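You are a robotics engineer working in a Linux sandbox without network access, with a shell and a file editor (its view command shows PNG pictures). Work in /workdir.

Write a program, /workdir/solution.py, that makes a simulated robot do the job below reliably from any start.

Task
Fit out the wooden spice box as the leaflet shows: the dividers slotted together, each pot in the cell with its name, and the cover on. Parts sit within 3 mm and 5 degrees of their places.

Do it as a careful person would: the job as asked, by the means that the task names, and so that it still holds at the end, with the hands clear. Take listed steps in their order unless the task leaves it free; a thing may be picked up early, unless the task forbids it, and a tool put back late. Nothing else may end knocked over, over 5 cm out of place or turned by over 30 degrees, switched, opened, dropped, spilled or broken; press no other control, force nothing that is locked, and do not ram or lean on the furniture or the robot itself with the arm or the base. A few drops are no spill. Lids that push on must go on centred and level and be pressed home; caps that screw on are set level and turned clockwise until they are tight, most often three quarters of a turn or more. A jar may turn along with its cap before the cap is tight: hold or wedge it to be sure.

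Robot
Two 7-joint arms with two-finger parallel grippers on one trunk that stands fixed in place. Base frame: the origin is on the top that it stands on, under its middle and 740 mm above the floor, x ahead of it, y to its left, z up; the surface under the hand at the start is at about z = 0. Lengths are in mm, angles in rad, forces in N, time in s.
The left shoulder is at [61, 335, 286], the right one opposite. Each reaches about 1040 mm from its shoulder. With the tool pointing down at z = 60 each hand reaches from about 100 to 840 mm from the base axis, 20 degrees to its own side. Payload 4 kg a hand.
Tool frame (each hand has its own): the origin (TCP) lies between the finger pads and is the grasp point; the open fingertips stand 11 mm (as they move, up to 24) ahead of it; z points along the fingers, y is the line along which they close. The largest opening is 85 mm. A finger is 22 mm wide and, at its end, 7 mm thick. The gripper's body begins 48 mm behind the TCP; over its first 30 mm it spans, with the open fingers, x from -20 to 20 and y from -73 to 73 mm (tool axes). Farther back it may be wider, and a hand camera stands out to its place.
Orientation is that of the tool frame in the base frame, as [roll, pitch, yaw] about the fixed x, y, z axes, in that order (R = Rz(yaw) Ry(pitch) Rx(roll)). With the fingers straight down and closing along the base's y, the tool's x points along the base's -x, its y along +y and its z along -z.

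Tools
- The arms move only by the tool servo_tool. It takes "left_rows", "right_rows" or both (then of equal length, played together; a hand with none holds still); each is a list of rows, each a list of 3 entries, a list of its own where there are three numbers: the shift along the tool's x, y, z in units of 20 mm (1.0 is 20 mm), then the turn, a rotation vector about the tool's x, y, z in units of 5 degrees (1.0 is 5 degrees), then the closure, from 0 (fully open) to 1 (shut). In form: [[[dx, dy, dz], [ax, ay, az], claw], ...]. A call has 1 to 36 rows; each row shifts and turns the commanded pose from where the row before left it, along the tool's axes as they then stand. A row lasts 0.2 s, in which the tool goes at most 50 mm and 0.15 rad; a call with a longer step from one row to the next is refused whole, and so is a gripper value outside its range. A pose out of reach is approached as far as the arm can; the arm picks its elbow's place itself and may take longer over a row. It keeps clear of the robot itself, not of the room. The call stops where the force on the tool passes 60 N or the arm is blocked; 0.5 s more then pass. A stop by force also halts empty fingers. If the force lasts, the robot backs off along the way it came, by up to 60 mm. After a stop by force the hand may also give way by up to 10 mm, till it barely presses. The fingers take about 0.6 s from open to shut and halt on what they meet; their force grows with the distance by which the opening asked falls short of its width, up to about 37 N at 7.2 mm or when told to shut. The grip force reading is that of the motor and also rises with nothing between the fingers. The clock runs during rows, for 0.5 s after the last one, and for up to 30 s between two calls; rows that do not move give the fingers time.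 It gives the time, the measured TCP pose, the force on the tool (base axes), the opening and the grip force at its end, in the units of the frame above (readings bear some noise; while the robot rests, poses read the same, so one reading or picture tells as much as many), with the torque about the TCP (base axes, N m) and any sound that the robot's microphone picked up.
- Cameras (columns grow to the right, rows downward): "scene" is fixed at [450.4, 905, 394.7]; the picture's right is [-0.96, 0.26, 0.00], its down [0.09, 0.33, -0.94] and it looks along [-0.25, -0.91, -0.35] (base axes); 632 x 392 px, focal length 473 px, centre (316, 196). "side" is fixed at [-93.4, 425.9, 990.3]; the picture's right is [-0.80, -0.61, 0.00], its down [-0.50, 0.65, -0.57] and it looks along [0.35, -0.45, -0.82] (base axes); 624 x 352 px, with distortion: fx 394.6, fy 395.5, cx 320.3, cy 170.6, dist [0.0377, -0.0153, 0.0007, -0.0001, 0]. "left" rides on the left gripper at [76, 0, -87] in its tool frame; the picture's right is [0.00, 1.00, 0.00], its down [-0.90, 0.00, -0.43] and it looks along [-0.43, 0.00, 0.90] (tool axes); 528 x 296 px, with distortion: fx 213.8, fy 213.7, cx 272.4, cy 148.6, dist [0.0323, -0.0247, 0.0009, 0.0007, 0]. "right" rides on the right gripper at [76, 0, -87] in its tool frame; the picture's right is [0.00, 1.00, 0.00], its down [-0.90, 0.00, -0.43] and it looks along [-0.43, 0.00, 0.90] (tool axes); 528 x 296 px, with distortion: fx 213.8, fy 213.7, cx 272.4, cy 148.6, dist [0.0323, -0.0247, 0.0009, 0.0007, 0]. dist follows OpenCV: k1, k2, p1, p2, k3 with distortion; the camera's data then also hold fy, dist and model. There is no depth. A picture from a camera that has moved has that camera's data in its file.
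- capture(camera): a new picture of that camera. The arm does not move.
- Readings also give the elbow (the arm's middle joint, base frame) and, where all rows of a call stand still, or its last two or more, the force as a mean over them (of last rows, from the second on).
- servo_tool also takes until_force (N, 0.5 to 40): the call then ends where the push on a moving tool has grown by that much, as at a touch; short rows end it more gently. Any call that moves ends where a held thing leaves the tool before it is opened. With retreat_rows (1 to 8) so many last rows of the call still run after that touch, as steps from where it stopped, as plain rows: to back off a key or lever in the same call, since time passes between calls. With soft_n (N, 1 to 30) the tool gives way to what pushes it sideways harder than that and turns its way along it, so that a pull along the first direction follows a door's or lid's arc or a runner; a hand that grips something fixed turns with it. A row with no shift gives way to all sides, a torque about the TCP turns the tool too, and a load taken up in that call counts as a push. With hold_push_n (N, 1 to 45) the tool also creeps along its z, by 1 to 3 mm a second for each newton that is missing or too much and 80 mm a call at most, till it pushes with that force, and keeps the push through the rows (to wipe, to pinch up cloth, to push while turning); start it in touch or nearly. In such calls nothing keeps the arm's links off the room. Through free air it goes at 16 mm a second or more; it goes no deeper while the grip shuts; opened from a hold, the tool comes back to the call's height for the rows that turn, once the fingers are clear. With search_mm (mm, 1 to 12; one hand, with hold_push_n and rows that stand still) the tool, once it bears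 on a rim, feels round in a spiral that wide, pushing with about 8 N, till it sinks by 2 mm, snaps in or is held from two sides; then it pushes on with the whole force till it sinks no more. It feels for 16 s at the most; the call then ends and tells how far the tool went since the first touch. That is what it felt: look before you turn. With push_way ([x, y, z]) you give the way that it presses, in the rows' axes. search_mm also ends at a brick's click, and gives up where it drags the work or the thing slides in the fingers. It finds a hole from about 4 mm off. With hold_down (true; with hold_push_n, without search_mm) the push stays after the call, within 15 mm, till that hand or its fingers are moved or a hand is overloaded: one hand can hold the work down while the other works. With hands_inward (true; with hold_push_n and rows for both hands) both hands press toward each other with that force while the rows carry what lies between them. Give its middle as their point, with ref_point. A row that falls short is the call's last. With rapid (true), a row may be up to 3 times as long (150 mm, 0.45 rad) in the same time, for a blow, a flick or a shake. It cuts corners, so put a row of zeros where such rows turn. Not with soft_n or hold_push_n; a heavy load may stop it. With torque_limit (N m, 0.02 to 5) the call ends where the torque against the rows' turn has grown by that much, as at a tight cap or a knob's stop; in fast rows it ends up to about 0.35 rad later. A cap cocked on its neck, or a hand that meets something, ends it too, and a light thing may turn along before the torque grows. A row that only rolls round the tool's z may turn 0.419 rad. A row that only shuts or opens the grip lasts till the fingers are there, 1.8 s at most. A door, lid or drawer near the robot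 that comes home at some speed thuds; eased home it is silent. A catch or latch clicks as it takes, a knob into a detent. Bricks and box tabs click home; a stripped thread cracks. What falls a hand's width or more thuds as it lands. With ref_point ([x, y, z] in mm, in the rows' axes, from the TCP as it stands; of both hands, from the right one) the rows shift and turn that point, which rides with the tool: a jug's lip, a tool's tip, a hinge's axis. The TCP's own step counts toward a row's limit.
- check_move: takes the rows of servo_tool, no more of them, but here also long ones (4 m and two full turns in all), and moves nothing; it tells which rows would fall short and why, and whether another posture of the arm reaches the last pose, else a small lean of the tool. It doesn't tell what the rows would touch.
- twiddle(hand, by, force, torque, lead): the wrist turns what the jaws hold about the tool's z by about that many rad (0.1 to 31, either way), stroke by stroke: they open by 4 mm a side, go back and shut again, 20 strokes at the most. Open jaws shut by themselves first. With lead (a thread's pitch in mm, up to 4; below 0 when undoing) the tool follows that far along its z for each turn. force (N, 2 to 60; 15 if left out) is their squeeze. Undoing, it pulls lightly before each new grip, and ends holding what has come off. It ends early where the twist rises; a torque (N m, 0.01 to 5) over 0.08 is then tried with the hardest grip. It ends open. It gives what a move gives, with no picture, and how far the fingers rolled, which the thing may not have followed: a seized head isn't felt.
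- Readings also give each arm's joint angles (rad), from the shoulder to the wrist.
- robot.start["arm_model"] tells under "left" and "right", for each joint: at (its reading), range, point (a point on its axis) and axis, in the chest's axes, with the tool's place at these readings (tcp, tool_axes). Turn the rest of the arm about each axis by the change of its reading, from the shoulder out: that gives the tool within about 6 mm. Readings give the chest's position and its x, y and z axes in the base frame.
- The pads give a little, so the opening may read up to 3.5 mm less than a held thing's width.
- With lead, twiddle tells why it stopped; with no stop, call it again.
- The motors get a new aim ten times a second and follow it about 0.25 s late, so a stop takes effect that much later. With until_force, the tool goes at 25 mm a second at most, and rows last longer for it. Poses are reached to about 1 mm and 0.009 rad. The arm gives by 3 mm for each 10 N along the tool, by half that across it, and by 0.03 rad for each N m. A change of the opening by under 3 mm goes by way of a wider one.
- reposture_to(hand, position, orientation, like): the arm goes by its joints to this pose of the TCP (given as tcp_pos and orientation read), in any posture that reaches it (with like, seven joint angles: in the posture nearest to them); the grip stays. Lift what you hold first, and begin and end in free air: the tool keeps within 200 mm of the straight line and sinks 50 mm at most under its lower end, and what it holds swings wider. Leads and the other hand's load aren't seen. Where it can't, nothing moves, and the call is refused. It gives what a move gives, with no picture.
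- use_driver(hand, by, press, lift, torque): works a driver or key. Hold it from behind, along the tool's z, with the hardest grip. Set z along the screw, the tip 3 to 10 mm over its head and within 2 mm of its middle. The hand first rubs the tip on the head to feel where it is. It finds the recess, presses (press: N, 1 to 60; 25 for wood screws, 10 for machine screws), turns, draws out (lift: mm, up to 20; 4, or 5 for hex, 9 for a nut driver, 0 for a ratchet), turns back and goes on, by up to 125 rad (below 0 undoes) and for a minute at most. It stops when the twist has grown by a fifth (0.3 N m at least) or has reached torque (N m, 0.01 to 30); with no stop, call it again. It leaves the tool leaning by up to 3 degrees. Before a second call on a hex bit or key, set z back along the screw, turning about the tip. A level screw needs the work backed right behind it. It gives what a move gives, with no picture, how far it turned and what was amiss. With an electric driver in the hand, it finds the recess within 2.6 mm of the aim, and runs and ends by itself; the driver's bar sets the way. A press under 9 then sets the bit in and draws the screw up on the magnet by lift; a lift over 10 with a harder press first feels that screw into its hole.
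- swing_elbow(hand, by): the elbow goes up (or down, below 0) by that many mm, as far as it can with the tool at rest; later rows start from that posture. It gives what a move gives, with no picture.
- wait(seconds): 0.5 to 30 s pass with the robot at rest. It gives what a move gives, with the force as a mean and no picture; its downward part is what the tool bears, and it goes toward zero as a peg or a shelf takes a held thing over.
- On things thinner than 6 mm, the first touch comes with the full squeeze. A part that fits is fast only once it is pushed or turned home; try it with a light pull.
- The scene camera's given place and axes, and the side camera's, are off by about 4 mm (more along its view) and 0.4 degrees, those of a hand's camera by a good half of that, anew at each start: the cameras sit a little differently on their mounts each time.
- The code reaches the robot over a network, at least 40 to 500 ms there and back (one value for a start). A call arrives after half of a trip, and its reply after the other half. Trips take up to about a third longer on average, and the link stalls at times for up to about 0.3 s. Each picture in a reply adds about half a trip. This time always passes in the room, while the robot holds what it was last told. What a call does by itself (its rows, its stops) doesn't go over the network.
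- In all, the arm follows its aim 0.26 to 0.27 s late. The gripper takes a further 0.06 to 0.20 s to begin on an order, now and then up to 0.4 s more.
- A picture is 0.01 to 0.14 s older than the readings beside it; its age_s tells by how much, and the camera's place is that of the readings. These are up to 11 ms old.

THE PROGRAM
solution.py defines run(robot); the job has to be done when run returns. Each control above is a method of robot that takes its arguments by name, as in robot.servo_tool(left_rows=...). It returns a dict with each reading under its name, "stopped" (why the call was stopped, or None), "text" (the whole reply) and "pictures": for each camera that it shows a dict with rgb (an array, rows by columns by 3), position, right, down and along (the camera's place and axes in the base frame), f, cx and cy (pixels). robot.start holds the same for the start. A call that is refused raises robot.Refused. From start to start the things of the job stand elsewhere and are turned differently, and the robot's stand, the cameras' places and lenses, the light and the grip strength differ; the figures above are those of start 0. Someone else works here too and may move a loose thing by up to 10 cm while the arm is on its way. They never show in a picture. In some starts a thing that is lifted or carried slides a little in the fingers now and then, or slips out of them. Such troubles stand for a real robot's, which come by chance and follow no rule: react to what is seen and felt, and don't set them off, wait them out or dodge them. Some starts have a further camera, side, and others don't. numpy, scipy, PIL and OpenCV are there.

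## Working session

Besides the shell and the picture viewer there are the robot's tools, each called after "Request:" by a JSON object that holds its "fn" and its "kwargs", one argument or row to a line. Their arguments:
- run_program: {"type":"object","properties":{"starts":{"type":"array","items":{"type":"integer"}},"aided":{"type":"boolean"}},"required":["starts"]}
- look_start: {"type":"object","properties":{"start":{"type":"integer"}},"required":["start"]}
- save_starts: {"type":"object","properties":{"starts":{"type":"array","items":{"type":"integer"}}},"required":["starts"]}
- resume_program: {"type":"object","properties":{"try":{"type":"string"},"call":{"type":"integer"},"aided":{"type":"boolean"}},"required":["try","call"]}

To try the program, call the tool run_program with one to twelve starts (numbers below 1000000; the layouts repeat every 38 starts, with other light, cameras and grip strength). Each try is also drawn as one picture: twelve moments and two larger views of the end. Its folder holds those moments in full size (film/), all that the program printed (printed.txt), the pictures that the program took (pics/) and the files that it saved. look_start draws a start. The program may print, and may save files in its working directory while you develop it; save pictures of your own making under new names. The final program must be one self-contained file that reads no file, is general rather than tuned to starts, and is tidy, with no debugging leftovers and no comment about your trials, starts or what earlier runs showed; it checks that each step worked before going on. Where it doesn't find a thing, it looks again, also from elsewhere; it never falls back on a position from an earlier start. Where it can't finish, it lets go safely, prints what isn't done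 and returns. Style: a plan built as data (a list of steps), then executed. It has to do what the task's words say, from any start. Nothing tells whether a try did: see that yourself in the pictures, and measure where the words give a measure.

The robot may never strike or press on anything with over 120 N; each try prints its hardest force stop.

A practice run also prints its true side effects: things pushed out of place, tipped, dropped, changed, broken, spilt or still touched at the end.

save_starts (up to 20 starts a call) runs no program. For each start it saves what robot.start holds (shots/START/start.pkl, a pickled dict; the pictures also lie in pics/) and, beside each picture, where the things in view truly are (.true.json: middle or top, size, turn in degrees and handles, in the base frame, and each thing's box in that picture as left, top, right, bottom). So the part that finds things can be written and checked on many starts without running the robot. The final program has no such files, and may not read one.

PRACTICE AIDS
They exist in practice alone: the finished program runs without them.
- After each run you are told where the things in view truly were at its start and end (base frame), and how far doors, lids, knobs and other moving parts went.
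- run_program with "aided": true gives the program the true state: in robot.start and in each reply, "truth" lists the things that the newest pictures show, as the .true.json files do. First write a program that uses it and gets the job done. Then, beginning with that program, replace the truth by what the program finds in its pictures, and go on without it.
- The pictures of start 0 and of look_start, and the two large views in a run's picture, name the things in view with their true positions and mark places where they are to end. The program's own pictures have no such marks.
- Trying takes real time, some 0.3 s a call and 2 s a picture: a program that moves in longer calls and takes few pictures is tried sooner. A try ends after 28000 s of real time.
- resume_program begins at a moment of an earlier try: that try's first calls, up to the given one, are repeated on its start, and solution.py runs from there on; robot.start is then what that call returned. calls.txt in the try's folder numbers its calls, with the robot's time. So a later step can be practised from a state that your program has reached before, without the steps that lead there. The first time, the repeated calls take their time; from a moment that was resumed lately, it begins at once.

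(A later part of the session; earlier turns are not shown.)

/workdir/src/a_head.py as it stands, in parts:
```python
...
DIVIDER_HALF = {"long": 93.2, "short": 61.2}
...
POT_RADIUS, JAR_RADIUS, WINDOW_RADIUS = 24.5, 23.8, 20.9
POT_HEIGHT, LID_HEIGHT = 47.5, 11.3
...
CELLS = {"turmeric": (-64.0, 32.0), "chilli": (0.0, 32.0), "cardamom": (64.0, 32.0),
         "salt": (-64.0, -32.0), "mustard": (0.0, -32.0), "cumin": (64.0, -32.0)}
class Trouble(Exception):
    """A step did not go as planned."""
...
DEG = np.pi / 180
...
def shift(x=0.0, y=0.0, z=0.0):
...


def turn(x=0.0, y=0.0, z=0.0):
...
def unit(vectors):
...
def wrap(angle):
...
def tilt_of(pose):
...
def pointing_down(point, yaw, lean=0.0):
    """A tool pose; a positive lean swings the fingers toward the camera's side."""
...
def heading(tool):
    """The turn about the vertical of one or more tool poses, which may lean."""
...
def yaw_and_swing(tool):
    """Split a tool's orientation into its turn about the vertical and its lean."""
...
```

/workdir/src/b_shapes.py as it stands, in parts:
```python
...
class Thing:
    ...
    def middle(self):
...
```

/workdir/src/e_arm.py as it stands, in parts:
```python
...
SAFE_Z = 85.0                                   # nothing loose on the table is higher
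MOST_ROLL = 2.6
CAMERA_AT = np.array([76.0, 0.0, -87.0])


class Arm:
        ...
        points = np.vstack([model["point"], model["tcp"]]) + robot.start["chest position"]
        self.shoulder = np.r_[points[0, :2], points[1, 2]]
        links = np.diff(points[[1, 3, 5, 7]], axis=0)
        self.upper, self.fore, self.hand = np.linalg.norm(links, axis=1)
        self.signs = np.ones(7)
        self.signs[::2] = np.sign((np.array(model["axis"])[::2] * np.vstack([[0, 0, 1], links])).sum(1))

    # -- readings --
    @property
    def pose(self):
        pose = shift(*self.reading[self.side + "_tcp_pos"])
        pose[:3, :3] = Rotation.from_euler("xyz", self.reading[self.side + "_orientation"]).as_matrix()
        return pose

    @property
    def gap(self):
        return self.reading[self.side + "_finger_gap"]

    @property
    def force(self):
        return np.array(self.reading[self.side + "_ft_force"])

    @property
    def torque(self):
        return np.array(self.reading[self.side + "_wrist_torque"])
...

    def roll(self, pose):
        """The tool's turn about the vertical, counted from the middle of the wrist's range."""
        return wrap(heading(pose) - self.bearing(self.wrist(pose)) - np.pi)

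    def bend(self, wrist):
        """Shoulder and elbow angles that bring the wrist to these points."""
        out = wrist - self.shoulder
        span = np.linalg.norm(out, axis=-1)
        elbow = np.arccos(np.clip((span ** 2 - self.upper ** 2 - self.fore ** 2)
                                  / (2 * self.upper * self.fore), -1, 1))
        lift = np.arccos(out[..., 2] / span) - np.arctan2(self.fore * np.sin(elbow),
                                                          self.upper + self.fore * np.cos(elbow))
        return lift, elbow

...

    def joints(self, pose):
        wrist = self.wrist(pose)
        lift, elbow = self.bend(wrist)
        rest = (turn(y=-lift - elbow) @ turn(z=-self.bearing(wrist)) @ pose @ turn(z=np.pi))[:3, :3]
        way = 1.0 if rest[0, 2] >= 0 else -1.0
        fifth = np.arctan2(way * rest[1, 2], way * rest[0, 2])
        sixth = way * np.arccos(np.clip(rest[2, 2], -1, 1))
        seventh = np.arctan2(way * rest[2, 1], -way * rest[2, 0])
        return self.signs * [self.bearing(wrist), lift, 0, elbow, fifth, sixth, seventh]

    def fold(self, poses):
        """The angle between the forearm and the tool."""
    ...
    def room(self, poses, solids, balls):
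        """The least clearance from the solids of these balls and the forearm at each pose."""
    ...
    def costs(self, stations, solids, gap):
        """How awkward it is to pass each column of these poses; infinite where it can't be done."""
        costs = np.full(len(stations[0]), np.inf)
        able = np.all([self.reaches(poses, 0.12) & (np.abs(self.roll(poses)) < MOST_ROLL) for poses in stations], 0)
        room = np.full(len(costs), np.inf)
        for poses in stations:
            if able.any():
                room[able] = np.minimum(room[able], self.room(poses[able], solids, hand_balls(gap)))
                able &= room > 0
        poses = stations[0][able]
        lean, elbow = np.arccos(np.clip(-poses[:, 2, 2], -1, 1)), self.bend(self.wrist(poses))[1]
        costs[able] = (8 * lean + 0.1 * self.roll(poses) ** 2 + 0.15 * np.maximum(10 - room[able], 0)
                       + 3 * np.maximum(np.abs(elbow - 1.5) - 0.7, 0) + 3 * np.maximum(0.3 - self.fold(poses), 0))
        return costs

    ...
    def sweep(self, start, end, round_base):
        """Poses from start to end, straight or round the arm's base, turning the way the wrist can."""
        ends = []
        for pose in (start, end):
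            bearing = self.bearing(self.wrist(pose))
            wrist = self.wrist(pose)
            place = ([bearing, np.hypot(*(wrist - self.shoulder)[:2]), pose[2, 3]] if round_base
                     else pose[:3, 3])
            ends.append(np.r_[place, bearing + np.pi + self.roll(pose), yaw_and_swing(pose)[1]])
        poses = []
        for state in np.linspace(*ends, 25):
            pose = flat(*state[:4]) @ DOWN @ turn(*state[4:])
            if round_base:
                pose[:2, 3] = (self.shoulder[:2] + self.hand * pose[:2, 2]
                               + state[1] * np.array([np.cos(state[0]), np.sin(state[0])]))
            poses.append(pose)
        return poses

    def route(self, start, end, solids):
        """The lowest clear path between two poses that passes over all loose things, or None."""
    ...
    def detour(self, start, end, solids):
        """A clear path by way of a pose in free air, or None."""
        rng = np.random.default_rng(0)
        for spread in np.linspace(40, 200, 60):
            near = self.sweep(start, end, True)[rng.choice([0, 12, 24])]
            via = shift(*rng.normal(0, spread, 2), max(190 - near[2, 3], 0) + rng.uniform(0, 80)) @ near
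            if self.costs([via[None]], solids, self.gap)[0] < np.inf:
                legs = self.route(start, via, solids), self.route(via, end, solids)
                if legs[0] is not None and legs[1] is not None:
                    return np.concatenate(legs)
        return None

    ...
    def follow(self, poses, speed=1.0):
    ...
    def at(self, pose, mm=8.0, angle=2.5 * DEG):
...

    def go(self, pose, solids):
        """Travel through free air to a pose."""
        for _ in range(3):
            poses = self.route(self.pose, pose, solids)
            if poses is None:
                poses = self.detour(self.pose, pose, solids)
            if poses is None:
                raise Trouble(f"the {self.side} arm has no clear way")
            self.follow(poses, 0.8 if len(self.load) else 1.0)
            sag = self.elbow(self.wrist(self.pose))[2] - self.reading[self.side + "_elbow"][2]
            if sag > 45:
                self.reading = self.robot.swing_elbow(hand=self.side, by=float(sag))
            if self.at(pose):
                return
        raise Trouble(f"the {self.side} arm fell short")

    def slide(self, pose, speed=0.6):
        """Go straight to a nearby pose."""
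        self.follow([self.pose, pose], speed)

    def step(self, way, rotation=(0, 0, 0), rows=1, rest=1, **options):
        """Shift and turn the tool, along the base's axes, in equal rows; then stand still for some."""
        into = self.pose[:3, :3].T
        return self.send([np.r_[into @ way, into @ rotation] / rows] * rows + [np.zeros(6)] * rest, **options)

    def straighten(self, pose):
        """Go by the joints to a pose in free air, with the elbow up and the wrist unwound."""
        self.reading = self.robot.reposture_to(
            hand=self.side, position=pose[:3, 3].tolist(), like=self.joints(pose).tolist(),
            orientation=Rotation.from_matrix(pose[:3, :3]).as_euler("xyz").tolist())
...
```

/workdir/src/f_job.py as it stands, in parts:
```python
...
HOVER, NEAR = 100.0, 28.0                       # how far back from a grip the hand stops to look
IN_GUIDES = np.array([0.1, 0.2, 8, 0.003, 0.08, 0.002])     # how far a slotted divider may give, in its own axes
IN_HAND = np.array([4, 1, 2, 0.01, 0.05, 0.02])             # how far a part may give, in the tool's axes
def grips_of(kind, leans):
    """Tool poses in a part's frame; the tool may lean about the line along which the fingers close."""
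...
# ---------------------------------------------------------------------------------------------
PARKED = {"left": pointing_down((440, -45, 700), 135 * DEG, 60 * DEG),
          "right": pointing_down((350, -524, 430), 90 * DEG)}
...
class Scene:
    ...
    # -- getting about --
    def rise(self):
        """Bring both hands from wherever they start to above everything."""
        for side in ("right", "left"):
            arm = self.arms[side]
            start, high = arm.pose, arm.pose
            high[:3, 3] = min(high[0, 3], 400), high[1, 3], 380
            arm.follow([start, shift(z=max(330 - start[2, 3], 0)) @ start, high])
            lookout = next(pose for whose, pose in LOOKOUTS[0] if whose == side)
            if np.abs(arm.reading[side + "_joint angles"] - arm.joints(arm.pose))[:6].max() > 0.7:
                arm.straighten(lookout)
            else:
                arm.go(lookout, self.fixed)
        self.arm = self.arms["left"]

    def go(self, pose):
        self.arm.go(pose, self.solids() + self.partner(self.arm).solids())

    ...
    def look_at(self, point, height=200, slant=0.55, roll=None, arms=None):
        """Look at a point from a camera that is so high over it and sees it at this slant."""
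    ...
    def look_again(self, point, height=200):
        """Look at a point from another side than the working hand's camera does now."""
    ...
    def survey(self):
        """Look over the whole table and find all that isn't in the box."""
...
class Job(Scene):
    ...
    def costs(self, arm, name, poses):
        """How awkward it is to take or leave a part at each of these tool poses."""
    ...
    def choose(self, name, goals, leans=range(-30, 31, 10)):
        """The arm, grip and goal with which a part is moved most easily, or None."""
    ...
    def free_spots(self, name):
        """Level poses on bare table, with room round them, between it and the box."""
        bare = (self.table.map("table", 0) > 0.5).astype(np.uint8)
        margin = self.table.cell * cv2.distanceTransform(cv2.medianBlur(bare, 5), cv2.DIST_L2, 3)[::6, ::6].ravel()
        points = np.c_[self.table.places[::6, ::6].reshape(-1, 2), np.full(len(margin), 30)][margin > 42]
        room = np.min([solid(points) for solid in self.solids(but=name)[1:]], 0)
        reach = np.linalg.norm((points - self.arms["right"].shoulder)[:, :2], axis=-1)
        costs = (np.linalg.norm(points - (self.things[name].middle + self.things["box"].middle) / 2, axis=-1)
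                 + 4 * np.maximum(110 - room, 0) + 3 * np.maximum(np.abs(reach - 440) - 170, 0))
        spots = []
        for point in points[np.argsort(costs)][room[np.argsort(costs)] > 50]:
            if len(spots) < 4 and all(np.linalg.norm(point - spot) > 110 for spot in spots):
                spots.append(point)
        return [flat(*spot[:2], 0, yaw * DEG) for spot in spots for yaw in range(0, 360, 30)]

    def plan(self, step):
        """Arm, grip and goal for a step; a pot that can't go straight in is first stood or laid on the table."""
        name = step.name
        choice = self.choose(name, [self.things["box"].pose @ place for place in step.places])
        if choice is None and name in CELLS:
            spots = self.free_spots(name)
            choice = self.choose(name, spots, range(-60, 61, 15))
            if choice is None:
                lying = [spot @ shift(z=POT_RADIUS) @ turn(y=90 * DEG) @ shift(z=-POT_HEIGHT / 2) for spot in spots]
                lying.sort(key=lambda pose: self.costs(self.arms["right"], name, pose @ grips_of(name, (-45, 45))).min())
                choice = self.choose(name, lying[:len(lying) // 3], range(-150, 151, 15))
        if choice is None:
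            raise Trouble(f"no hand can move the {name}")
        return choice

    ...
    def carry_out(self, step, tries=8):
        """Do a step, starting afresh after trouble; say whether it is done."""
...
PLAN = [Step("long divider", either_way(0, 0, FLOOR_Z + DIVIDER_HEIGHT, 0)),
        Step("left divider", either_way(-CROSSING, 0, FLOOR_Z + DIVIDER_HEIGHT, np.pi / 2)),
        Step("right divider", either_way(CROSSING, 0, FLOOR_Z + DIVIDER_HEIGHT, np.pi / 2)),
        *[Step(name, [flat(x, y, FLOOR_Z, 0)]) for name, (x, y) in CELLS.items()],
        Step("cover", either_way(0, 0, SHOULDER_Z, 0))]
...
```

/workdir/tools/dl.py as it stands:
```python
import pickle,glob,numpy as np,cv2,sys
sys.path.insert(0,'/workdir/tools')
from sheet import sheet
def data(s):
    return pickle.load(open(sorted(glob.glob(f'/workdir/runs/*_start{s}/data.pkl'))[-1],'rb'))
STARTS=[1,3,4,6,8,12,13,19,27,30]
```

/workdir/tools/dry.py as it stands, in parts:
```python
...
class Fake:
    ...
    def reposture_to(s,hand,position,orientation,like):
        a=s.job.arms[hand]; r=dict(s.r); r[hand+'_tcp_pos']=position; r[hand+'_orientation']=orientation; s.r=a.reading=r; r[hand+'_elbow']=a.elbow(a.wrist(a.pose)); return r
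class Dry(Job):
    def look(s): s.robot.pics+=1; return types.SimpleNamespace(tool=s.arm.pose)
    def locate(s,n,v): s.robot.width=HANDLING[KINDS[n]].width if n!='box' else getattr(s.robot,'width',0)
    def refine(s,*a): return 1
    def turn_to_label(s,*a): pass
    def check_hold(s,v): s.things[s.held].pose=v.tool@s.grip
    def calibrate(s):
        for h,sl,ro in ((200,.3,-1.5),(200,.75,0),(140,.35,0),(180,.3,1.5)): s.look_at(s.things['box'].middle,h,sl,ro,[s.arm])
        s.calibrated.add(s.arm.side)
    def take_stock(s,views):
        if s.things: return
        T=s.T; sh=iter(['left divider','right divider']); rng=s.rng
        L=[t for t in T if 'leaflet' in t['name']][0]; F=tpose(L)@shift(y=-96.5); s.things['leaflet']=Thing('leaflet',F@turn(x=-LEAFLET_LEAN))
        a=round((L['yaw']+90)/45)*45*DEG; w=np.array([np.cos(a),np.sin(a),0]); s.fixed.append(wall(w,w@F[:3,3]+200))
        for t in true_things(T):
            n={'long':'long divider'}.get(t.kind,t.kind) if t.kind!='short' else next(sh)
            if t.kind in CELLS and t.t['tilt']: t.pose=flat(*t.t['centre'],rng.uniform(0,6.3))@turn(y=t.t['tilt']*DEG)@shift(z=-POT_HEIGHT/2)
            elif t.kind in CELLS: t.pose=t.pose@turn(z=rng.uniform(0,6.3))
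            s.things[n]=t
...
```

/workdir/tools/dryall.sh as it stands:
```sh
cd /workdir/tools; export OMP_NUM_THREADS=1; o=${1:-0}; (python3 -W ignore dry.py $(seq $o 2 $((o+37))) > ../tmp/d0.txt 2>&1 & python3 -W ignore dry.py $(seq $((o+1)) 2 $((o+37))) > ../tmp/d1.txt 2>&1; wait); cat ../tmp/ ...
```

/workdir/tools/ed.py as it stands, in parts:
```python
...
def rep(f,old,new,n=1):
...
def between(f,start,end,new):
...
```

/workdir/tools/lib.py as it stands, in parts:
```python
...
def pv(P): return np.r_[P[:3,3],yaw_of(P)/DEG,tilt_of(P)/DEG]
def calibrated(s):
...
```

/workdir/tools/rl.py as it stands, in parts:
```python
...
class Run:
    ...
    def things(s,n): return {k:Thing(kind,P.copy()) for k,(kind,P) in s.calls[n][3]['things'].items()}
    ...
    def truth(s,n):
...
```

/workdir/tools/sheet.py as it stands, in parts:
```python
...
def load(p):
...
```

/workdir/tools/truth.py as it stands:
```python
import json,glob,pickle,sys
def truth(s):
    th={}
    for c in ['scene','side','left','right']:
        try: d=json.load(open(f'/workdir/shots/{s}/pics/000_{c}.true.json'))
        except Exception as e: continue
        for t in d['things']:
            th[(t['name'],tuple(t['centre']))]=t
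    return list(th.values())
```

```bash
cd /workdir/tools; cat lib.py | head -60; cat ed.py; python3 - <<'E'
from lib import *
np.set_printoptions(precision=1,suppress=True,linewidth=200)
for n in range(38):
    s=pickle.load(open(f'/workdir/shots/{n}/start.pkl','rb'))
    o=[]
    for side in('left','right'):
        J=np.array(s[side+'_joint angles'])
        if abs(J[2])>1.2 or abs(J[4])>1.5 or J[1]<0: o.append((side,J,np.array(s[side+'_tcp_pos'])))
    if o: print(n,*[f'{a} {b} {c}' for a,b,c in o])
E
```

```text
import sys; sys.path.insert(0,'/workdir/tools')
from dl import *
import glob as _g
for _f in sorted(_g.glob('/workdir/src/[a-z]_*.py')): exec(compile(open(_f).read(),_f,'exec'))
np.set_printoptions(precision=2,suppress=True,linewidth=200)
def views(s):
    d=data(s); E={'left':Eye(),'right':Eye()}; out=[]
    for l in d['log']:
        v=View(l['pic'],E[l['side']],l['pose'],l['gap']); v.tag=l['tag']; v.side=l['side']; v.raw=l['pic']['rgb']; out.append(v)
    return out,d['truth']
def tpose(t): return flat(t['centre'][0],t['centre'][1],t['foot_top_z'][0],t['yaw']*DEG)
def show(v,k=1.0): return np.clip(v.rgb[...,::-1]*k,0,255).astype(np.uint8)
def pixel_rays(v,step=1):
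    h,w=v.free.shape; uv=grid(np.arange(0,h,step),np.arange(0,w,step))[:,::-1].astype(np.float64)
    K=np.array([[v.focal[0],0,v.centre[0]],[0,v.focal[1],v.centre[1]],[0,0,1]])
    xy=cv2.undistortPoints(uv[:,None],K,np.array(v.lens,float))[:,0]
    return np.c_[xy,np.ones(len(xy))]@v.camera[:3,:3].T
KIND={'wooden spice box':'box','glazed cover':'cover','long divider':'long','short divider':'short',**{n+' pot':n for n in CELLS}}
def true_things(T):
    out=[]
    for t in T:
        if t['name'] in KIND:
            k=KIND[t['name']]; P=tpose(t)
            if k in('long','short'): P=P@shift(z=26)
            if k=='cover': P[2,3]=t['centre'][2]-29.5
            th=Thing(k,P); th.t=t; out.append(th)
    return out
def overlay(v,things,others=(),k=3,reach=2.5,crop=True,pad=12):
    im=cv2.resize(show(v,1.2),None,fx=k,fy=k,interpolation=cv2.INTER_CUBIC); allp=[]
    for th in things:
        P,A,m,w=find_edges(v,th,[o for o in list(others)+list(things) if o is not th],reach)
        if not len(P): continue
        uv=(v.project(P)[0]+.5)*k-.5; q=(v.project(P+m[:,None]*A/(A*A).sum(1)[:,None])[0]+.5)*k-.5; allp.append(uv)
        for a,b,ww,mm in zip(uv,q,w,m):
            c=(255,0,0) if ww<=.06 else (0,255,0) if abs(mm)<1 else (0,0,255)
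            cv2.circle(im,tuple((a*16).astype(int)),14,c,-1,cv2.LINE_AA,4)
            if ww>.06: cv2.line(im,tuple((a*16).astype(int)),tuple((b*16).astype(int)),c,1,cv2.LINE_AA,4)
    if crop and allp:
        a=np.vstack(allp); lo=np.maximum(a.min(0)-pad*k,0).astype(int); hi=(a.max(0)+pad*k).astype(int); im=im[lo[1]:hi[1],lo[0]:hi[0]]
    return im
def pv(P): return np.r_[P[:3,3],yaw_of(P)/DEG,tilt_of(P)/DEG]
def calibrated(s):
    vs,T=views(s); th=true_things(T); box=[t for t in th if t.kind=='box'][0]
    bv=[v for v in vs if v.tag=='box']; e=bv[0].eye
    fit(box,bv,calibrate=e,reaches=(8,6,4,2.5)); fit(box,bv+[v for v in vs if v.side=='right' and v.tag!='box'],[t for t in th if t is not box],calibrate=e,reaches=(3,2,2))
    return vs,T,th,box
def cached(s):
    vs,T=views(s); vs[0].eye.correction=pickle.load(open('/workdir/tmp/cal.pkl','rb'))[s]; return vs,T,true_things(T)
def xviews(pat,eye):
    out=[]
    for f in sorted(glob.glob(pat)):
        d=pickle.load(open(f,'rb')); side,p=list(d['pictures'].items())[0]
        C=np.eye(4); C[:3,:3]=Rotation.from_matrix(np.array([p['right'],p['down'],p['along']]).T).as_matrix(); C[:3,3]=p['position']
        M=shift(75.7,.2,-87.1)@turn(y=-25.45*DEG)@turn(z=90*DEG)
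        v=View(p,eye,C@inverse(M),85); v.raw=p['rgb']; out.append(v)
    return out
def regress(pairs,minn=25):
    """pairs: (thing, view, others). Offsets of straight edges grouped by symmetry."""
    R={}
    for t,v,oth in pairs:
"""edit helper: rep(file, old, new) / between(file, start, end, new)"""
def rep(f,old,new,n=1):
    p='/workdir/src/'+f; s=open(p).read(); assert s.count(old)>=1,('missing',old); assert n is None or s.count(old)==n,('count',s.count(old),old)
    open(p,'w').write(s.replace(old,new))
def between(f,start,end,new):
    p='/workdir/src/'+f; s=open(p).read(); assert s.count(start)==1,('start',s.count(start),start); i=s.index(start); j=s.index(end,i+1) if end else len(s)
    open(p,'w').write(s[:i]+new+s[j:])
2 right [ 2.  -0.7  1.3  1.7  0.6  1.6  2.5] [ 409.8 -357.4  332.2]
6 right [ 1.9 -0.7  1.3  1.8  0.7  1.5  2.5] [ 391.4 -377.4  291.1]
9 right [ 2.  -0.7  1.3  1.7  0.7  1.6  2.4] [ 406.4 -361.3  318.2]
12 right [-0.8  0.7 -1.5  1.6  0.7  1.5  2.4] [ 451.3 -303.1  301. ]
14 right [ 1.9 -0.7  1.3  1.8  0.7  1.5  2.4] [ 400.4 -368.   288.8]
15 right [ 2.1 -0.7  1.4  1.8  0.7  1.6  2.3] [ 428.1 -335.6  294. ]
16 right [-2.2 -0.8 -1.3  1.8 -0.8  1.6 -2.2] [ 419.1 -346.3  271.9]
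19 right [-0.6  0.6 -1.2  1.6  0.6  1.4  2.4] [ 481.1 -252.8  263.1]
21 right [-0.9  0.6 -1.6  1.6  0.6  1.5  2.4] [ 444.3 -313.2  313.3]
36 right [ 2.1 -0.7  1.4  1.8  0.7  1.6  2.4] [ 422.3 -342.6  298.3]
```

```bash
cd /workdir/tools; python3 - <<'E'
from ed import *
between('e_arm.py','    def roll(self, pose):','    def bend(self','')
between('e_arm.py','    def joints(self, pose):','    @property\n    def balls','''    def wrist_angles(self, poses):
        """The forearm's turn, the fold between it and the tool, and the tool's roll."""
        wrist = self.wrist(poses)
        ahead, aside = unit(wrist - self.elbow(wrist)), unit(np.cross([0, 0, 1], wrist - self.shoulder))
        rest = np.stack([np.cross(aside, ahead), aside, ahead], -2) @ poses[..., :3, :3]
        return (np.arctan2(rest[..., 1, 2], rest[..., 0, 2]), np.arccos(np.clip(rest[..., 2, 2], -1, 1)),
                np.arctan2(-rest[..., 2, 1], rest[..., 2, 0]))

    def roll(self, poses):
        """The tool's roll from the middle of its range, counted as a turn about the upward vertical."""
        return -self.wrist_angles(poses)[2]

    def joints(self, pose):
        wrist = self.wrist(pose)
        lift, elbow = self.bend(wrist)
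        return self.signs * [self.bearing(wrist), lift, 0, elbow, *self.wrist_angles(pose)]

    def reaches(self, poses, spare=0.0):
        """Which of these poses keep the joints short of their ends and the wrist bent, with so much to spare."""
        wrist = self.wrist(poses)
        elbow, (forearm, fold, roll) = self.bend(wrist)[1], self.wrist_angles(poses)
        return ((elbow > 0.35 + spare) & (elbow < 2.5 - spare / 3) & (fold > 0.2 + spare / 2) & (fold < 1.98 - spare)
                & (np.abs(self.bearing(wrist)) < 2.0 - spare) & (np.abs(forearm) < 1.75 - spare)
                & (np.abs(roll) < 2.95 - 3 * spare))

''')
rep('e_arm.py','''        able = np.all([self.reaches(poses, 0.12) & (np.abs(self.roll(poses)) < MOST_ROLL) for poses in stations], 0)''','''        able = np.all([self.reaches(poses, 0.12) for poses in stations], 0)''')
rep('e_arm.py','MOST_ROLL = 2.6\n','')
rep('e_arm.py','''        costs[able] = (8 * lean + 0.1 * self.roll(poses) ** 2 + 0.15 * np.maximum(10 - room[able], 0)
                       + 3 * np.maximum(np.abs(elbow - 1.5) - 0.7, 0) + 3 * np.maximum(0.3 - self.fold(poses), 0))''','''        _, fold, roll = self.wrist_angles(poses)
        costs[able] = (8 * lean + 0.1 * roll ** 2 + 0.15 * np.maximum(10 - room[able], 0)
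                       + 3 * np.maximum(np.abs(elbow - 1.5) - 0.7, 0) + 3 * np.maximum(0.45 - fold, 0))''')
rep('e_arm.py','''            bearing = self.bearing(self.wrist(pose))
            wrist = self.wrist(pose)
            place = ([bearing, np.hypot(*(wrist - self.shoulder)[:2]), pose[2, 3]] if round_base
                     else pose[:3, 3])
            ends.append(np.r_[place, bearing + np.pi + self.roll(pose), yaw_and_swing(pose)[1]])''','''            wrist, (yaw, swing) = self.wrist(pose), yaw_and_swing(pose)
            bearing = self.bearing(wrist)
            place = [bearing, np.hypot(*(wrist - self.shoulder)[:2]), pose[2, 3]] if round_base else pose[:3, 3]
            rough = bearing + np.pi + self.roll(pose)
            ends.append(np.r_[place, rough + wrap(yaw - rough), swing])''')
between('e_arm.py','    def go(self, pose, solids):','    def slide(','''    def go(self, pose, solids):
        """Travel through free air to a pose, and see that the arm gets there in its usual posture."""
        for attempt in range(3):
            if self.pose[2, 3] > HIGH_Z and abs(self.angles[2]) > 0.3:
                self.straighten(self.pose)
            poses = self.route(self.pose, pose, solids)
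            if poses is None:
                poses = self.detour(self.pose, pose, solids)
            if poses is None:
                raise Trouble(f"the {self.side} arm has no clear way")
            self.follow(poses, 0.8 if len(self.load) else 1.0)
            sag = self.elbow(self.wrist(self.pose))[2] - self.reading[self.side + "_elbow"][2]
            if sag > 45 and self.angles[1] > 0:
                self.reading = self.robot.swing_elbow(hand=self.side, by=float(sag))
            if self.at(pose) and (attempt or not self.wound):
                return
            if self.wound:
                self.go_home()
        raise Trouble(f"the {self.side} arm fell short")

    def go_home(self):
        """From any posture: straight up, in toward the shoulder, and by the joints to the arm's home."""
        start = self.pose
        raised = shift(z=max(HIGH_Z - start[2, 3], 0)) @ start
        out = raised[:2, 3] - self.shoulder[:2]
        self.follow([start, raised, shift(*-unit(out) * max(np.hypot(*out) - 350, 0), 380 - raised[2, 3]) @ raised])
        self.straighten(HOMES[self.side])

''')
rep('e_arm.py','''CAMERA_AT = np.array([76.0, 0.0, -87.0])
''','''HIGH_Z = 330.0                                  # from here up, an arm may change its posture
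CAMERA_AT = np.array([76.0, 0.0, -87.0])
HOMES = {"left": pointing_down((300, 100, 430), 90 * DEG), "right": pointing_down((350, -524, 430), 90 * DEG)}
''')
rep('e_arm.py','''    @property
    def torque(self):
        return np.array(self.reading[self.side + "_wrist_torque"])
''','''    @property
    def angles(self):
        return np.array(self.reading[self.side + "_joint angles"])

    @property
    def wound(self):
        """Whether the shoulder or the wrist has turned over, or the roll is at its end."""
        return min(self.angles[[1, 5]]) < -0.3 or (np.abs(self.angles[[2, 4, 6]]) > [1.25, 2.0, 2.98]).any()
''')
between('f_job.py','PARKED = {','KINDS =','''PARKED = {"left": pointing_down((440, -45, 700), 135 * DEG, 60 * DEG), "right": HOMES["right"]}
LOOKOUTS = [[("right", HOMES["right"]), ("right", pointing_down((350, -224, 430), 90 * DEG)),
             ("left", HOMES["left"]), ("left", pointing_down((300, 170, 440), 90 * DEG, -20 * DEG))],
            [("right", pointing_down((520, -560, 380), 150 * DEG)), ("right", pointing_down((230, -600, 380), 0)),
             ("right", pointing_down((280, -100, 380), 180 * DEG)),
             ("left", pointing_down((300, 330, 400), 180 * DEG))]]
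''')
between('f_job.py','    def rise(self):','    def go(self, pose):','''    def rise(self):
        """Bring both hands from wherever they start to above everything."""
        for side in ("right", "left"):
            self.arm = self.arms[side]
            self.arm.go_home()

''')
E
grep -n "torque\|\.fold\|MOST_ROLL" ../src/[a-z]_*.py
python3 - <<'E'
from lib import *
import types
s=pickle.load(open('/workdir/shots/0/start.pkl','rb'))
for side in('left','right'):
    a=Arm(types.SimpleNamespace(start=s),side); print(a.signs,a.angles,a.joints(a.pose),a.roll(a.pose),wrap(heading(a.pose)-a.bearing(a.wrist(a.pose))-np.pi))
    print(a.joints(PARKED[side]),a.joints(HOMES[side]), [a.reaches(p) for L in LOOKOUTS for w,p in L if w==side])
for n in range(38):
    s=pickle.load(open(f'/workdir/shots/{n}/start.pkl','rb')); print(n,np.array(s['left_tcp_pos']).round(),np.array(s['right_tcp_pos']).round(),end=' | ' if n%2==0 else '\n')
E
```

```text
[-1.  1.  1.  1.  1.  1.  1.] [ 0.26  0.61 -0.46  1.06  0.26  1.52  2.49] [ 0.48  0.57  0.    1.08 -0.    1.5   2.66] -2.657801273548133 -2.657763637901787
[ 0.77 -0.03  0.    1.11 -0.01  1.01  0.01] [0.76 0.05 0.   1.42 0.   1.68 0.81] [np.True_, np.True_, np.True_]
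[ 1.  1. -1.  1. -1.  1. -1.] [ 0.45  0.54  0.95  1.53 -0.45  1.3  -2.59] [-0.14  0.43 -0.    1.51  0.    1.21 -3.  ] -3.000751162065272 -3.000634654416243
[-0.59  0.09 -0.    1.37 -0.    1.68 -0.98] [-0.59  0.09 -0.    1.37 -0.    1.68 -0.98] [np.True_, np.True_, np.True_, np.True_, np.True_]
0 [538.  79. 309.] [ 524. -396.  248.] | 1 [375. -34. 248.] [ 461. -531.  315.]
2 [543.  25. 314.] [ 410. -357.  332.] | 3 [542. -40. 292.] [ 452. -601.  290.]
4 [376.  -4. 272.] [ 435. -497.  335.] | 5 [376.  -3. 279.] [ 424. -463.  339.]
6 [543.  13. 309.] [ 391. -377.  291.] | 7 [374.  37. 280.] [ 477. -517.  350.]
8 [376. -17. 265.] [ 364. -515.  352.] | 9 [541.  52. 308.] [ 406. -361.  318.]
10 [536.  92. 274.] [ 522. -477.  295.] | 11 [543.  -2. 345.] [ 493. -517.  277.]
12 [447. 107. 323.] [ 451. -303.  301.] | 13 [542.  44. 349.] [ 503. -360.  296.]
14 [543.   2. 317.] [ 400. -368.  289.] | 15 [542.  42. 316.] [ 428. -336.  294.]
16 [541.  54. 306.] [ 419. -346.  272.] | 17 [543.  23. 290.] [ 481. -452.  339.]
18 [542.  35. 309.] [ 432. -502.  346.] | 19 [475. 265. 310.] [ 481. -253.  263.]
20 [452. -83. 262.] [ 411. -474.  287.] | 21 [458.  44. 263.] [ 444. -313.  313.]
22 [538.  76. 339.] [ 281. -739.  289.] | 23 [376.  24. 267.] [ 436. -451.  282.]
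24 [538.  79. 336.] [ 487. -513.  339.] | 25 [543.  10. 298.] [ 264. -749.  283.]
26 [543.   7. 337.] [ 526. -428.  246.] | 27 [376. -18. 258.] [ 462. -594.  252.]
28 [542.  31. 320.] [ 429. -457.  266.] | 29 [453.  80. 346.] [ 496. -438.  317.]
30 [539. -69. 323.] [ 462. -515.  352.] | 31 [540.  54. 311.] [ 491. -382.  266.]
32 [543. -26. 338.] [ 408. -632.  286.] | 33 [375. -31. 260.] [ 398. -554.  353.]
34 [376. -14. 262.] [ 421. -464.  278.] | 35 [454.  73. 243.] [ 427. -435.  331.]
36 [537.  83. 324.] [ 422. -343.  298.] | 37 [544.   7. 305.] [ 441. -511.  270.]
```

```bash
cd /workdir/tools; python3 - <<'E'
s=open('dry.py').read()
s=s.replace('''class Dry(Job):
    def look(s): s.robot.pics+=1; return types.SimpleNamespace(tool=s.arm.pose)
''','''def _look(a): a.robot.pics+=1; return types.SimpleNamespace(tool=a.pose)
Arm.look=_look
class Dry(Job):
    def sits(s,step):
        t=s.things[step.name]; b=s.things['box']
        if t.kind in DIVIDER_HALF: s.look_again(t.middle,170)
        s.placed[step.name]=min(step.places,key=lambda p:np.abs(b.pose@p-t.pose)[:3,:3].sum()); t.pose=b.pose@s.placed[step.name]; return True
''')
s=s.replace("def refine(s,*a): return 1","def refine(s,*a,**k): return 1")
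s=s.replace('''        for h,sl,ro in ((200,.3,-1.5),(200,.75,0),(140,.35,0),(180,.3,1.5)): s.look_at(s.things['box'].middle,h,sl,ro,[s.arm])
        s.calibrated.add(s.arm.side)''','''        if s.arm.eye.calibrated: return
        for h,sl,ro in ((200,.3,-1.5),(200,.75,0),(140,.35,0),(180,.3,1.5)): s.look_at(s.things['box'].middle,h,sl,ro,[s.arm])
        s.arm.eye.calibrated=True''')
s=s.replace("r[hand+'_elbow']=a.elbow(a.wrist(a.pose)); return r","r[hand+'_elbow']=a.elbow(a.wrist(a.pose)); r[hand+'_joint angles']=like; return r")
open('dry.py','w').write(s)
E
time bash dryall.sh 0
```

```text
 1 0 OK must:l/9 
 1 2 OK salt:r/9 
 1 4 OK turm:r/20 chil:r* chil:r/30* card:r* card:r* card:r* card:r* card:r/30* salt:r/30 
 1 6 OK card:r* card:r/30* salt:r/10 must:r/16 
 1 8 OK must:r/9 
 1 10 OK left:l/10 chil:r/20 
 1 12 OK turm:r/9 salt:r/18 must:r/29* 
 1 14 OK salt:r/20 must:r/17 
 1 16 OK must:r 
 1 18 OK must:r/10 cumi:r/4 
 1 20 OK chil:r/9 
 1 22 OK must:r 
 1 24 OK left:l/9 salt:r/9 must:r/14 cumi:l/9 
 1 26 OK must:l 
 1 28 OK must:r 
 1 30 OK turm:r/10 chil:r/17 
 1 32 OK long:r/19 left:r/30 must:r/9 cumi:r/30 
 1 34 OK turm:l/15 salt:r/9 cumi:r/10 
 1 36 OK must:r/10 
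 1 1 OK card:r/9 salt:r/16 
 1 3 OK long:r/10 left:r/10 chil:l/9 card:l/10 salt:r/9 
 1 5 OK chil:r/9 
 1 7 OK card:r/10 
 1 9 OK left:l/9 card:r/10 cumi:r/20 
 1 11 OK chil:r/10 
 1 13 FAIL long:r/30 left:r/29 righ:l/9 card:r/10 salt:r/15* salt:r* salt:r* salt:r* salt:r* salt:r* salt:r* salt:r* 
 1 15 OK chil:r/18 card:r/10 
 1 17 OK turm:r/9 chil:r/18 salt:r/10 
 1 19 OK left:l/10 turm:r/7 card:l/20 cumi:l/30 
 1 21 OK left:l/10 card:r/9 
 1 23 OK salt:r/16 must:r/10 cumi:r/10 
 1 25 OK turm:r/9 salt:r/9 cumi:r/19 
 1 27 OK long:l/10 left:l/19 chil:r/30* chil:r* chil:l/44* card:r/9 must:r/9 cumi:r/29 
 1 29 OK must:r/10 
 1 31 OK turm:r/16 salt:r/9 
 1 33 OK card:r/17 must:r/20 
 1 35 OK turm:r/10 
 1 37 OK turm:r/12 chil:r/10 
real	1m45.593s
user	3m22.923s
sys	0m0.294s
```

```bash
cd /workdir/tools; cat > dry3.py <<'E'
import sys; n=int(sys.argv[1]); sys.argv=sys.argv[:1]
from dry import *
R=Fake(pickle.load(open(f'/workdir/shots/{n%38}/start.pkl','rb'))); J=Dry(R); R.job=J; J.T=truth(n%38); J.rng=np.random.default_rng(n); J.log=[]
_p=Dry.plan
def plan(s,step):
    r=_p(s,step); t=s.things[step.name]
    if tilt_of(t.pose)>.1 or np.linalg.norm(r[2][:2,3]-s.things['box'].pose[:2,3])>100:
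        a=r[0]; print(step.name,a.side,t.middle.round(),t.pose[:3,2],'->',r[2][:3,3].round(),r[2][:3,2],'tool',(t.pose@r[1])[:3,2],(r[2]@r[1])[:3,2],a.joints(t.pose@r[1])[3:],a.joints(r[2]@r[1])[3:])
    return r
Dry.plan=plan
J.rise(); ok=all(J.carry_out(st) for st in PLAN); print(ok)
E
python3 -W ignore dry3.py 13 | uniq | cut -c1-220 | head -20; python3 -W ignore dry3.py 4 | uniq | cut -c1-220 | head -20
```

```text
salt right [ 196. -526.   25.] [-0.08  1.    0.  ] -> [ 411. -572.   24.] [-0.87 -0.5   0.  ] tool [-0.02  0.26 -0.97] [-0.22 -0.13 -0.97] [ 2.28 -0.19  0.54 -0.21] [1.82 0.32 0.76 0.75]
salt right [ 390. -584.   24.] [-0.87 -0.5   0.  ] -> [ 411. -572.   24.] [-0.87 -0.5   0.  ] tool [ 0.  0. -1.] [ 0.  0. -1.] [ 1.95 -0.    0.53  1.18] [ 1.95 -0.    0.53  1.18]
salt right [ 390. -584.   23.] [-0.87 -0.5   0.  ] -> [ 411. -572.   24.] [-0.87 -0.5   0.  ] tool [ 0.  0. -1.] [ 0.  0. -1.] [ 1.95 -0.    0.53  1.18] [ 1.95 -0.    0.53  1.18]
False
chilli right [ 600. -489.   25.] [-1.   -0.08  0.  ] -> [ 462. -632.   24.] [0. 1. 0.] tool [ 0.  0. -1.] [-0.  0. -1.] [ 1.4  -0.    0.86  0.37] [ 1.7   0.    0.69 -0.97]
chilli right [ 462. -608.   23.] [-0.  1.  0.] -> [ 582. -608.    0.] [0. 0. 1.] tool [ 0.   -0.5  -0.87] [-0.43 -0.75 -0.5 ] [1.97 1.13 0.56 0.82] [ 0.86  0.88  1.59 -2.34]
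cardamom right [ 627. -246.   25.] [ 0.99 -0.13  0.  ] -> [ 366. -488.   24.] [1. 0. 0.] tool [-0. -0. -1.] [ 0. -0. -1.] [ 1.36  0.    0.89 -0.28] [2.12 0.   0.43 0.45]
cardamom right [ 390. -488.   23.] [1. 0. 0.] -> [ 414. -536.   24.] [-0. -1.  0.] tool [ 0. -0. -1.] [-0.  0. -1.] [2.12 0.   0.42 0.45] [ 1.93  0.    0.54 -0.99]
cardamom right [ 414. -560.   23.] [-0. -1.  0.] -> [ 318. -608.   24.] [-0. -1.  0.] tool [-0.  0. -1.] [-0.  0. -1.] [ 1.93  0.    0.54 -0.99] [ 2.02  0.    0.49 -0.71]
cardamom right [ 318. -632.   23.] [-0. -1.  0.] -> [ 438. -560.   24.] [-0. -1.  0.] tool [-0.  0. -1.] [-0.  0. -1.] [ 2.02  0.    0.49 -0.71] [ 1.82  0.    0.62 -0.98]
cardamom right [ 438. -584.   23.] [ 0. -1.  0.] -> [ 558. -632.    0.] [0. 0. 1.] tool [-0.    0.5  -0.87] [ 0.43  0.75 -0.5 ] [ 1.39 -0.36  1.21 -0.53] [ 0.93 -0.88  1.56  2.37]
True
```

```bash
cd /workdir/tools; python3 - <<'E'
from ed import *
between('e_arm.py','    def wrist_angles(self, poses):','    def roll(self','''    def wrist_angles(self, poses):
        """The forearm's turn, the fold between it and the tool, and the tool's roll.

        The wrist folds the other way only while the tool stays in the arm's own plane.
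        """
        wrist = self.wrist(poses)
        ahead, aside = unit(wrist - self.elbow(wrist)), unit(np.cross([0, 0, 1], wrist - self.shoulder))
        x, y, z = np.moveaxis(np.stack([np.cross(aside, ahead), aside, ahead], -2) @ poses[..., :3, :3], (-1, -2), (0, 1))
        return np.where((np.abs(z[1]) < 0.15) & (z[0] < 0.2),
                        [0 * z[0], np.arctan2(z[0], z[2]), np.arctan2(-x[1], -y[1])],
                        [np.arctan2(z[1], z[0]), np.arccos(np.clip(z[2], -1, 1)), np.arctan2(-y[2], x[2])])

''')
between('e_arm.py','    def reaches(self','    @property\n    def balls','''    def reaches(self, poses, spare=0.0):
        """Which of these poses keep the joints short of their ends, with so much to spare."""
        wrist = self.wrist(poses)
        elbow, (forearm, fold, roll) = self.bend(wrist)[1], self.wrist_angles(poses)
        return ((elbow > 0.35 + spare) & (elbow < 2.5 - spare / 3) & (np.abs(self.bearing(wrist)) < 2.0 - spare)
                & (np.abs(forearm) < 1.7 - 3 * spare) & (fold < 1.98 - spare) & (np.abs(roll) < 2.95 - 3 * spare))

''')
rep('e_arm.py',"3 * np.maximum(0.45 - fold, 0))","3 * np.maximum(0.35 - fold, 0))")
rep('e_arm.py','''        return min(self.angles[[1, 5]]) < -0.3 or (np.abs(self.angles[[2, 4, 6]]) > [1.25, 2.0, 2.98]).any()''','''        return self.angles[1] < -0.3 or (np.abs(self.angles[[2, 4, 6]]) > [1.25, 1.9, 2.98]).any()''')
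rep('e_arm.py','''        for spread in np.linspace(40, 200, 60):
            near = self.sweep(start, end, True)[rng.choice([0, 12, 24])]
''','''        choices = self.sweep(start, end, True)[::12] + [pointing_down(pose[:3, 3], heading(pose)) for pose in (start, end)]
        for spread, near in zip(np.linspace(20, 200, 100), itertools.cycle(choices)):
''')
between('f_job.py','''        if choice is None and name in CELLS:
            spots''','''        if choice is None:
            raise Trouble(f"no hand''','''        if choice is None and name in CELLS:
            spots = self.free_spots(name)
            choice = (self.choose(name, spots, STEEP_LEANS)
                      or self.choose(name, self.lying_spots(name, spots), range(-150, 151, 15)))
''')
rep('f_job.py','''    def plan(self, step):''','''    def lying_spots(self, name, spots):
        """Poses in which a pot lies at one of these spots and can then be stood up at one of them."""
        arm, grips = self.arms["right"], grips_of(name, STEEP_LEANS)
        grips = grips[np.abs(grips[:, 1, 1]) > 0.99]
        standing = np.min([self.costs(arm, name, spot @ grips) for spot in spots], 0)
        lying = [spot @ shift(z=POT_RADIUS) @ turn(y=90 * DEG) @ shift(z=-POT_HEIGHT / 2) for spot in spots]
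        costs = np.array([(standing + self.costs(arm, name, pose @ grips)).min() for pose in lying])
        return [pose for pose, cost in zip(lying, costs) if cost < costs.min() + 3]

    def plan(self, step):''')
rep('f_job.py','''IN_GUIDES =''','''STEEP_LEANS = range(-60, 61, 15)
IN_GUIDES =''')
rep('f_job.py',"for spot in spots for yaw in range(0, 360, 30)]","for spot in spots for yaw in range(0, 360, 15)]")
E
for n in 13 4; do python3 -W ignore dry3.py $n | uniq | cut -c1-220 | head -20; done;  time bash dryall.sh 0 | grep -E '\*|FAIL|:.*[a-z] [a-z]+ [a-z]'
```

```text
salt: no hand can move the salt
False
chilli right [ 600. -489.   25.] [-1.   -0.08  0.  ] -> [ 603. -620.   24.] [-0.87  0.5   0.  ] tool [ 0.  0. -1.] [ 0. -0. -1.] [ 1.4  -0.    0.86  0.37] [ 1.27  0.    0.93 -0.03]
chilli right [ 582. -608.   23.] [-0.87  0.5   0.  ] -> [ 390. -512.    0.] [0. 0. 1.] tool [ 0.61 -0.35 -0.71] [-0.35  0.61 -0.71] [ 2.18  0.   -0.67 -0.04] [ 1.32 -0.24  1.52 -0.23]
cardamom right [ 627. -246.   25.] [ 0.99 -0.13  0.  ] -> [ 378. -467.   24.] [ 0.5  -0.87  0.  ] tool [-0. -0. -1.] [-0. -0. -1.] [ 1.36  0.    0.89 -0.28] [ 2.12  0.    0.43 -0.6 ]
cardamom right [ 390. -488.   23.] [ 0.5  -0.87  0.  ] -> [ 510. -632.    0.] [0. 0. 1.] tool [-0.25  0.43 -0.87] [ 0.43  0.75 -0.5 ] [ 1.61 -0.22  1.15 -0.27] [ 1.08 -0.84  1.54  2.47]
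True
 1 4 OK turm:r/20 chil:r* chil:r/45* card:r* card:r/30* salt:r/30 
 1 6 OK card:r* card:r/30* salt:r/10 must:r/16 
 1 12 OK turm:r/9 salt:r/18 must:l/44* 
 8 salt: no hand can move the salt
 1 13 FAIL long:r/30 left:r/29 card:r/10 
 1 19 OK left:l/10 turm:r/7 card:l/20 cumi:r/29* 
 1 27 FAIL left:l/20 chil:r/30* chil:r* chil:r* chil:r* chil:r* chil:r* chil:r* chil:r* 
real	3m9.391s
user	5m17.132s
sys	0m0.405s
```

```bash
cd /workdir/tools; python3 -W ignore dry3.py 27 | uniq | cut -c1-220 | head -8; cat > /tmp/x.py <<'E'
import sys; sys.path.insert(0,'/workdir/tools'); n=int(sys.argv[1]); name=sys.argv[2]; sys.argv=sys.argv[:1]
from dry import *
R=Fake(pickle.load(open(f'/workdir/shots/{n%38}/start.pkl','rb'))); J=Dry(R); R.job=J; J.T=truth(n%38); J.rng=np.random.default_rng(n); J.log=[]
J.rise(); J.survey()
for k,t in J.things.items(): print(k,pv(t.pose))
sp=J.free_spots(name); print([s[:2,3] for s in sp[::24]])
a=J.arms['right']
for s0 in sp[::24]:
  for lean in range(-60,61,15):
    g=grips_of(name,[lean]); c=J.costs(a,name,s0@g); P=s0@g
    st=[P,P@shift(z=-NEAR),P@shift(z=-HOVER),shift(z=SAFE_Z)@P]
    r=np.all([a.reaches(p,.12) for p in st],0)
    print(s0[:2,3],lean,''.join('#' if np.isfinite(x) else '+' if y else '.' for x,y in zip(c,r)))
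E
python3 -W ignore /tmp/x.py 13 salt
```

```text
chilli right [ 179. -454.   25.] [-0.4   0.92  0.  ] -> [ 438. -560.   24.] [0. 1. 0.] tool [-0.2   0.46 -0.87] [ 0.    0.5  -0.87] [ 2.23 -0.13  0.75 -0.06] [ 1.54 -0.41  1.12 -0.53]
chilli right [ 438. -536.   23.] [-0.  1.  0.] -> [ 384. -631.   24.] [0.26 0.97 0.  ] tool [ 0.  0. -1.] [ 0.  0. -1.] [ 1.91 -0.    0.56 -1.07] [ 1.9  -0.    0.56 -1.13]
chilli right [ 390. -608.   23.] [0.26 0.97 0.  ] -> [ 479. -471.   24.] [-0.71 -0.71  0.  ] tool [ 0.  0. -1.] [-0.  0. -1.] [ 1.9  -0.    0.56 -1.13] [ 1.9  -0.    0.56  1.16]
chilli right [ 462. -488.   23.] [-0.71 -0.71  0.  ] -> [ 384. -631.   24.] [0.26 0.97 0.  ] tool [ 0. -0. -1.] [ 0.  0. -1.] [1.9  0.   0.56 1.16] [ 1.9  -0.    0.56 -1.13]
chilli right [ 390. -608.   23.] [0.26 0.97 0.  ] -> [ 479. -471.   24.] [-0.71 -0.71  0.  ] tool [ 0.  0. -1.] [-0.  0. -1.] [ 1.9  -0.    0.56 -1.13] [ 1.9  -0.    0.56  1.16]
chilli right [ 462. -488.   23.] [-0.71 -0.71  0.  ] -> [ 384. -631.   24.] [0.26 0.97 0.  ] tool [ 0. -0. -1.] [ 0.  0. -1.] [1.9  0.   0.56 1.16] [ 1.9  -0.    0.56 -1.13]
chilli right [ 390. -608.   23.] [0.26 0.97 0.  ] -> [ 479. -471.   24.] [-0.71 -0.71  0.  ] tool [ 0.  0. -1.] [-0.  0. -1.] [ 1.9  -0.    0.56 -1.13] [ 1.9  -0.    0.56  1.16]
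chilli right [ 462. -488.   23.] [-0.71 -0.71  0.  ] -> [ 384. -631.   24.] [0.26 0.97 0.  ] tool [ 0. -0. -1.] [ 0.  0. -1.] [1.9  0.   0.56 1.16] [ 1.9  -0.    0.56 -1.13]
leaflet [395.56 -28.37   0.   -88.    30.  ]
box [185. -80.   0. -90.   0.]
long divider [271. 395.  38. -89.   0.]
left divider [223. 394.  38. -89.   0.]
right divider [319. 396.  38. -89.   0.]
turmeric [ 208.   -241.     12.   -173.84    0.  ]
chilli [ 404.   -313.      0.    -51.27    0.  ]
cardamom [ 340.   -141.      0.   -110.25    0.  ]
salt [ 197.81 -549.68   25.     94.37   90.  ]
mustard [ 378.   -437.      0.     73.87    0.  ]
cumin [ 120.   -419.      0.     77.64    0.  ]
cover [ 100.   153.     6.5 -173.     0. ]
[array([ 270., -536.]), array([ 150., -584.]), array([ 390., -584.]), array([  30., -608.])]
[ 270. -536.] -60 ..+++++.....++++++......
[ 270. -536.] -45 ..#########++++++.......
[ 270. -536.] -30 ..###############.......
[ 270. -536.] -15 .#################......
[ 270. -536.] 0 ###################.....
[ 270. -536.] 15 ..####.......####.......
[ 270. -536.] 30 ........................
[ 270. -536.] 45 ........................
[ 270. -536.] 60 ........................
[ 150. -584.] -60 ....++....++++++........
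[ 150. -584.] -45 ...#############........
[ 150. -584.] -30 ..#############.........
[ 150. -584.] -15 .##############.........
[ 150. -584.] 0 ##################....##
[ 150. -584.] 15 ###..........##.........
[ 150. -584.] 30 ........................
[ 150. -584.] 45 ........................
[ 150. -584.] 60 ........................
[ 390. -584.] -60 ..++++........++++......
[ 390. -584.] -45 ..#####......+++++......
[ 390. -584.] -30 .########+++++++##......
[ 390. -584.] -15 ####################....
[ 390. -584.] 0 ####################....
[ 390. -584.] 15 .##################.....
[ 390. -584.] 30 ..++##.......#####......
[ 390. -584.] 45 ........................
[ 390. -584.] 60 ........................
[  30. -608.] -60 ........++++++..........
[  30. -608.] -45 .....#########..........
[  30. -608.] -30 ....##########..........
[  30. -608.] -15 ...###########..........
[  30. -608.] 0 ################....####
[  30. -608.] 15 ##.....................#
[  30. -608.] 30 ........................
[  30. -608.] 45 ........................
[  30. -608.] 60 ........................
```

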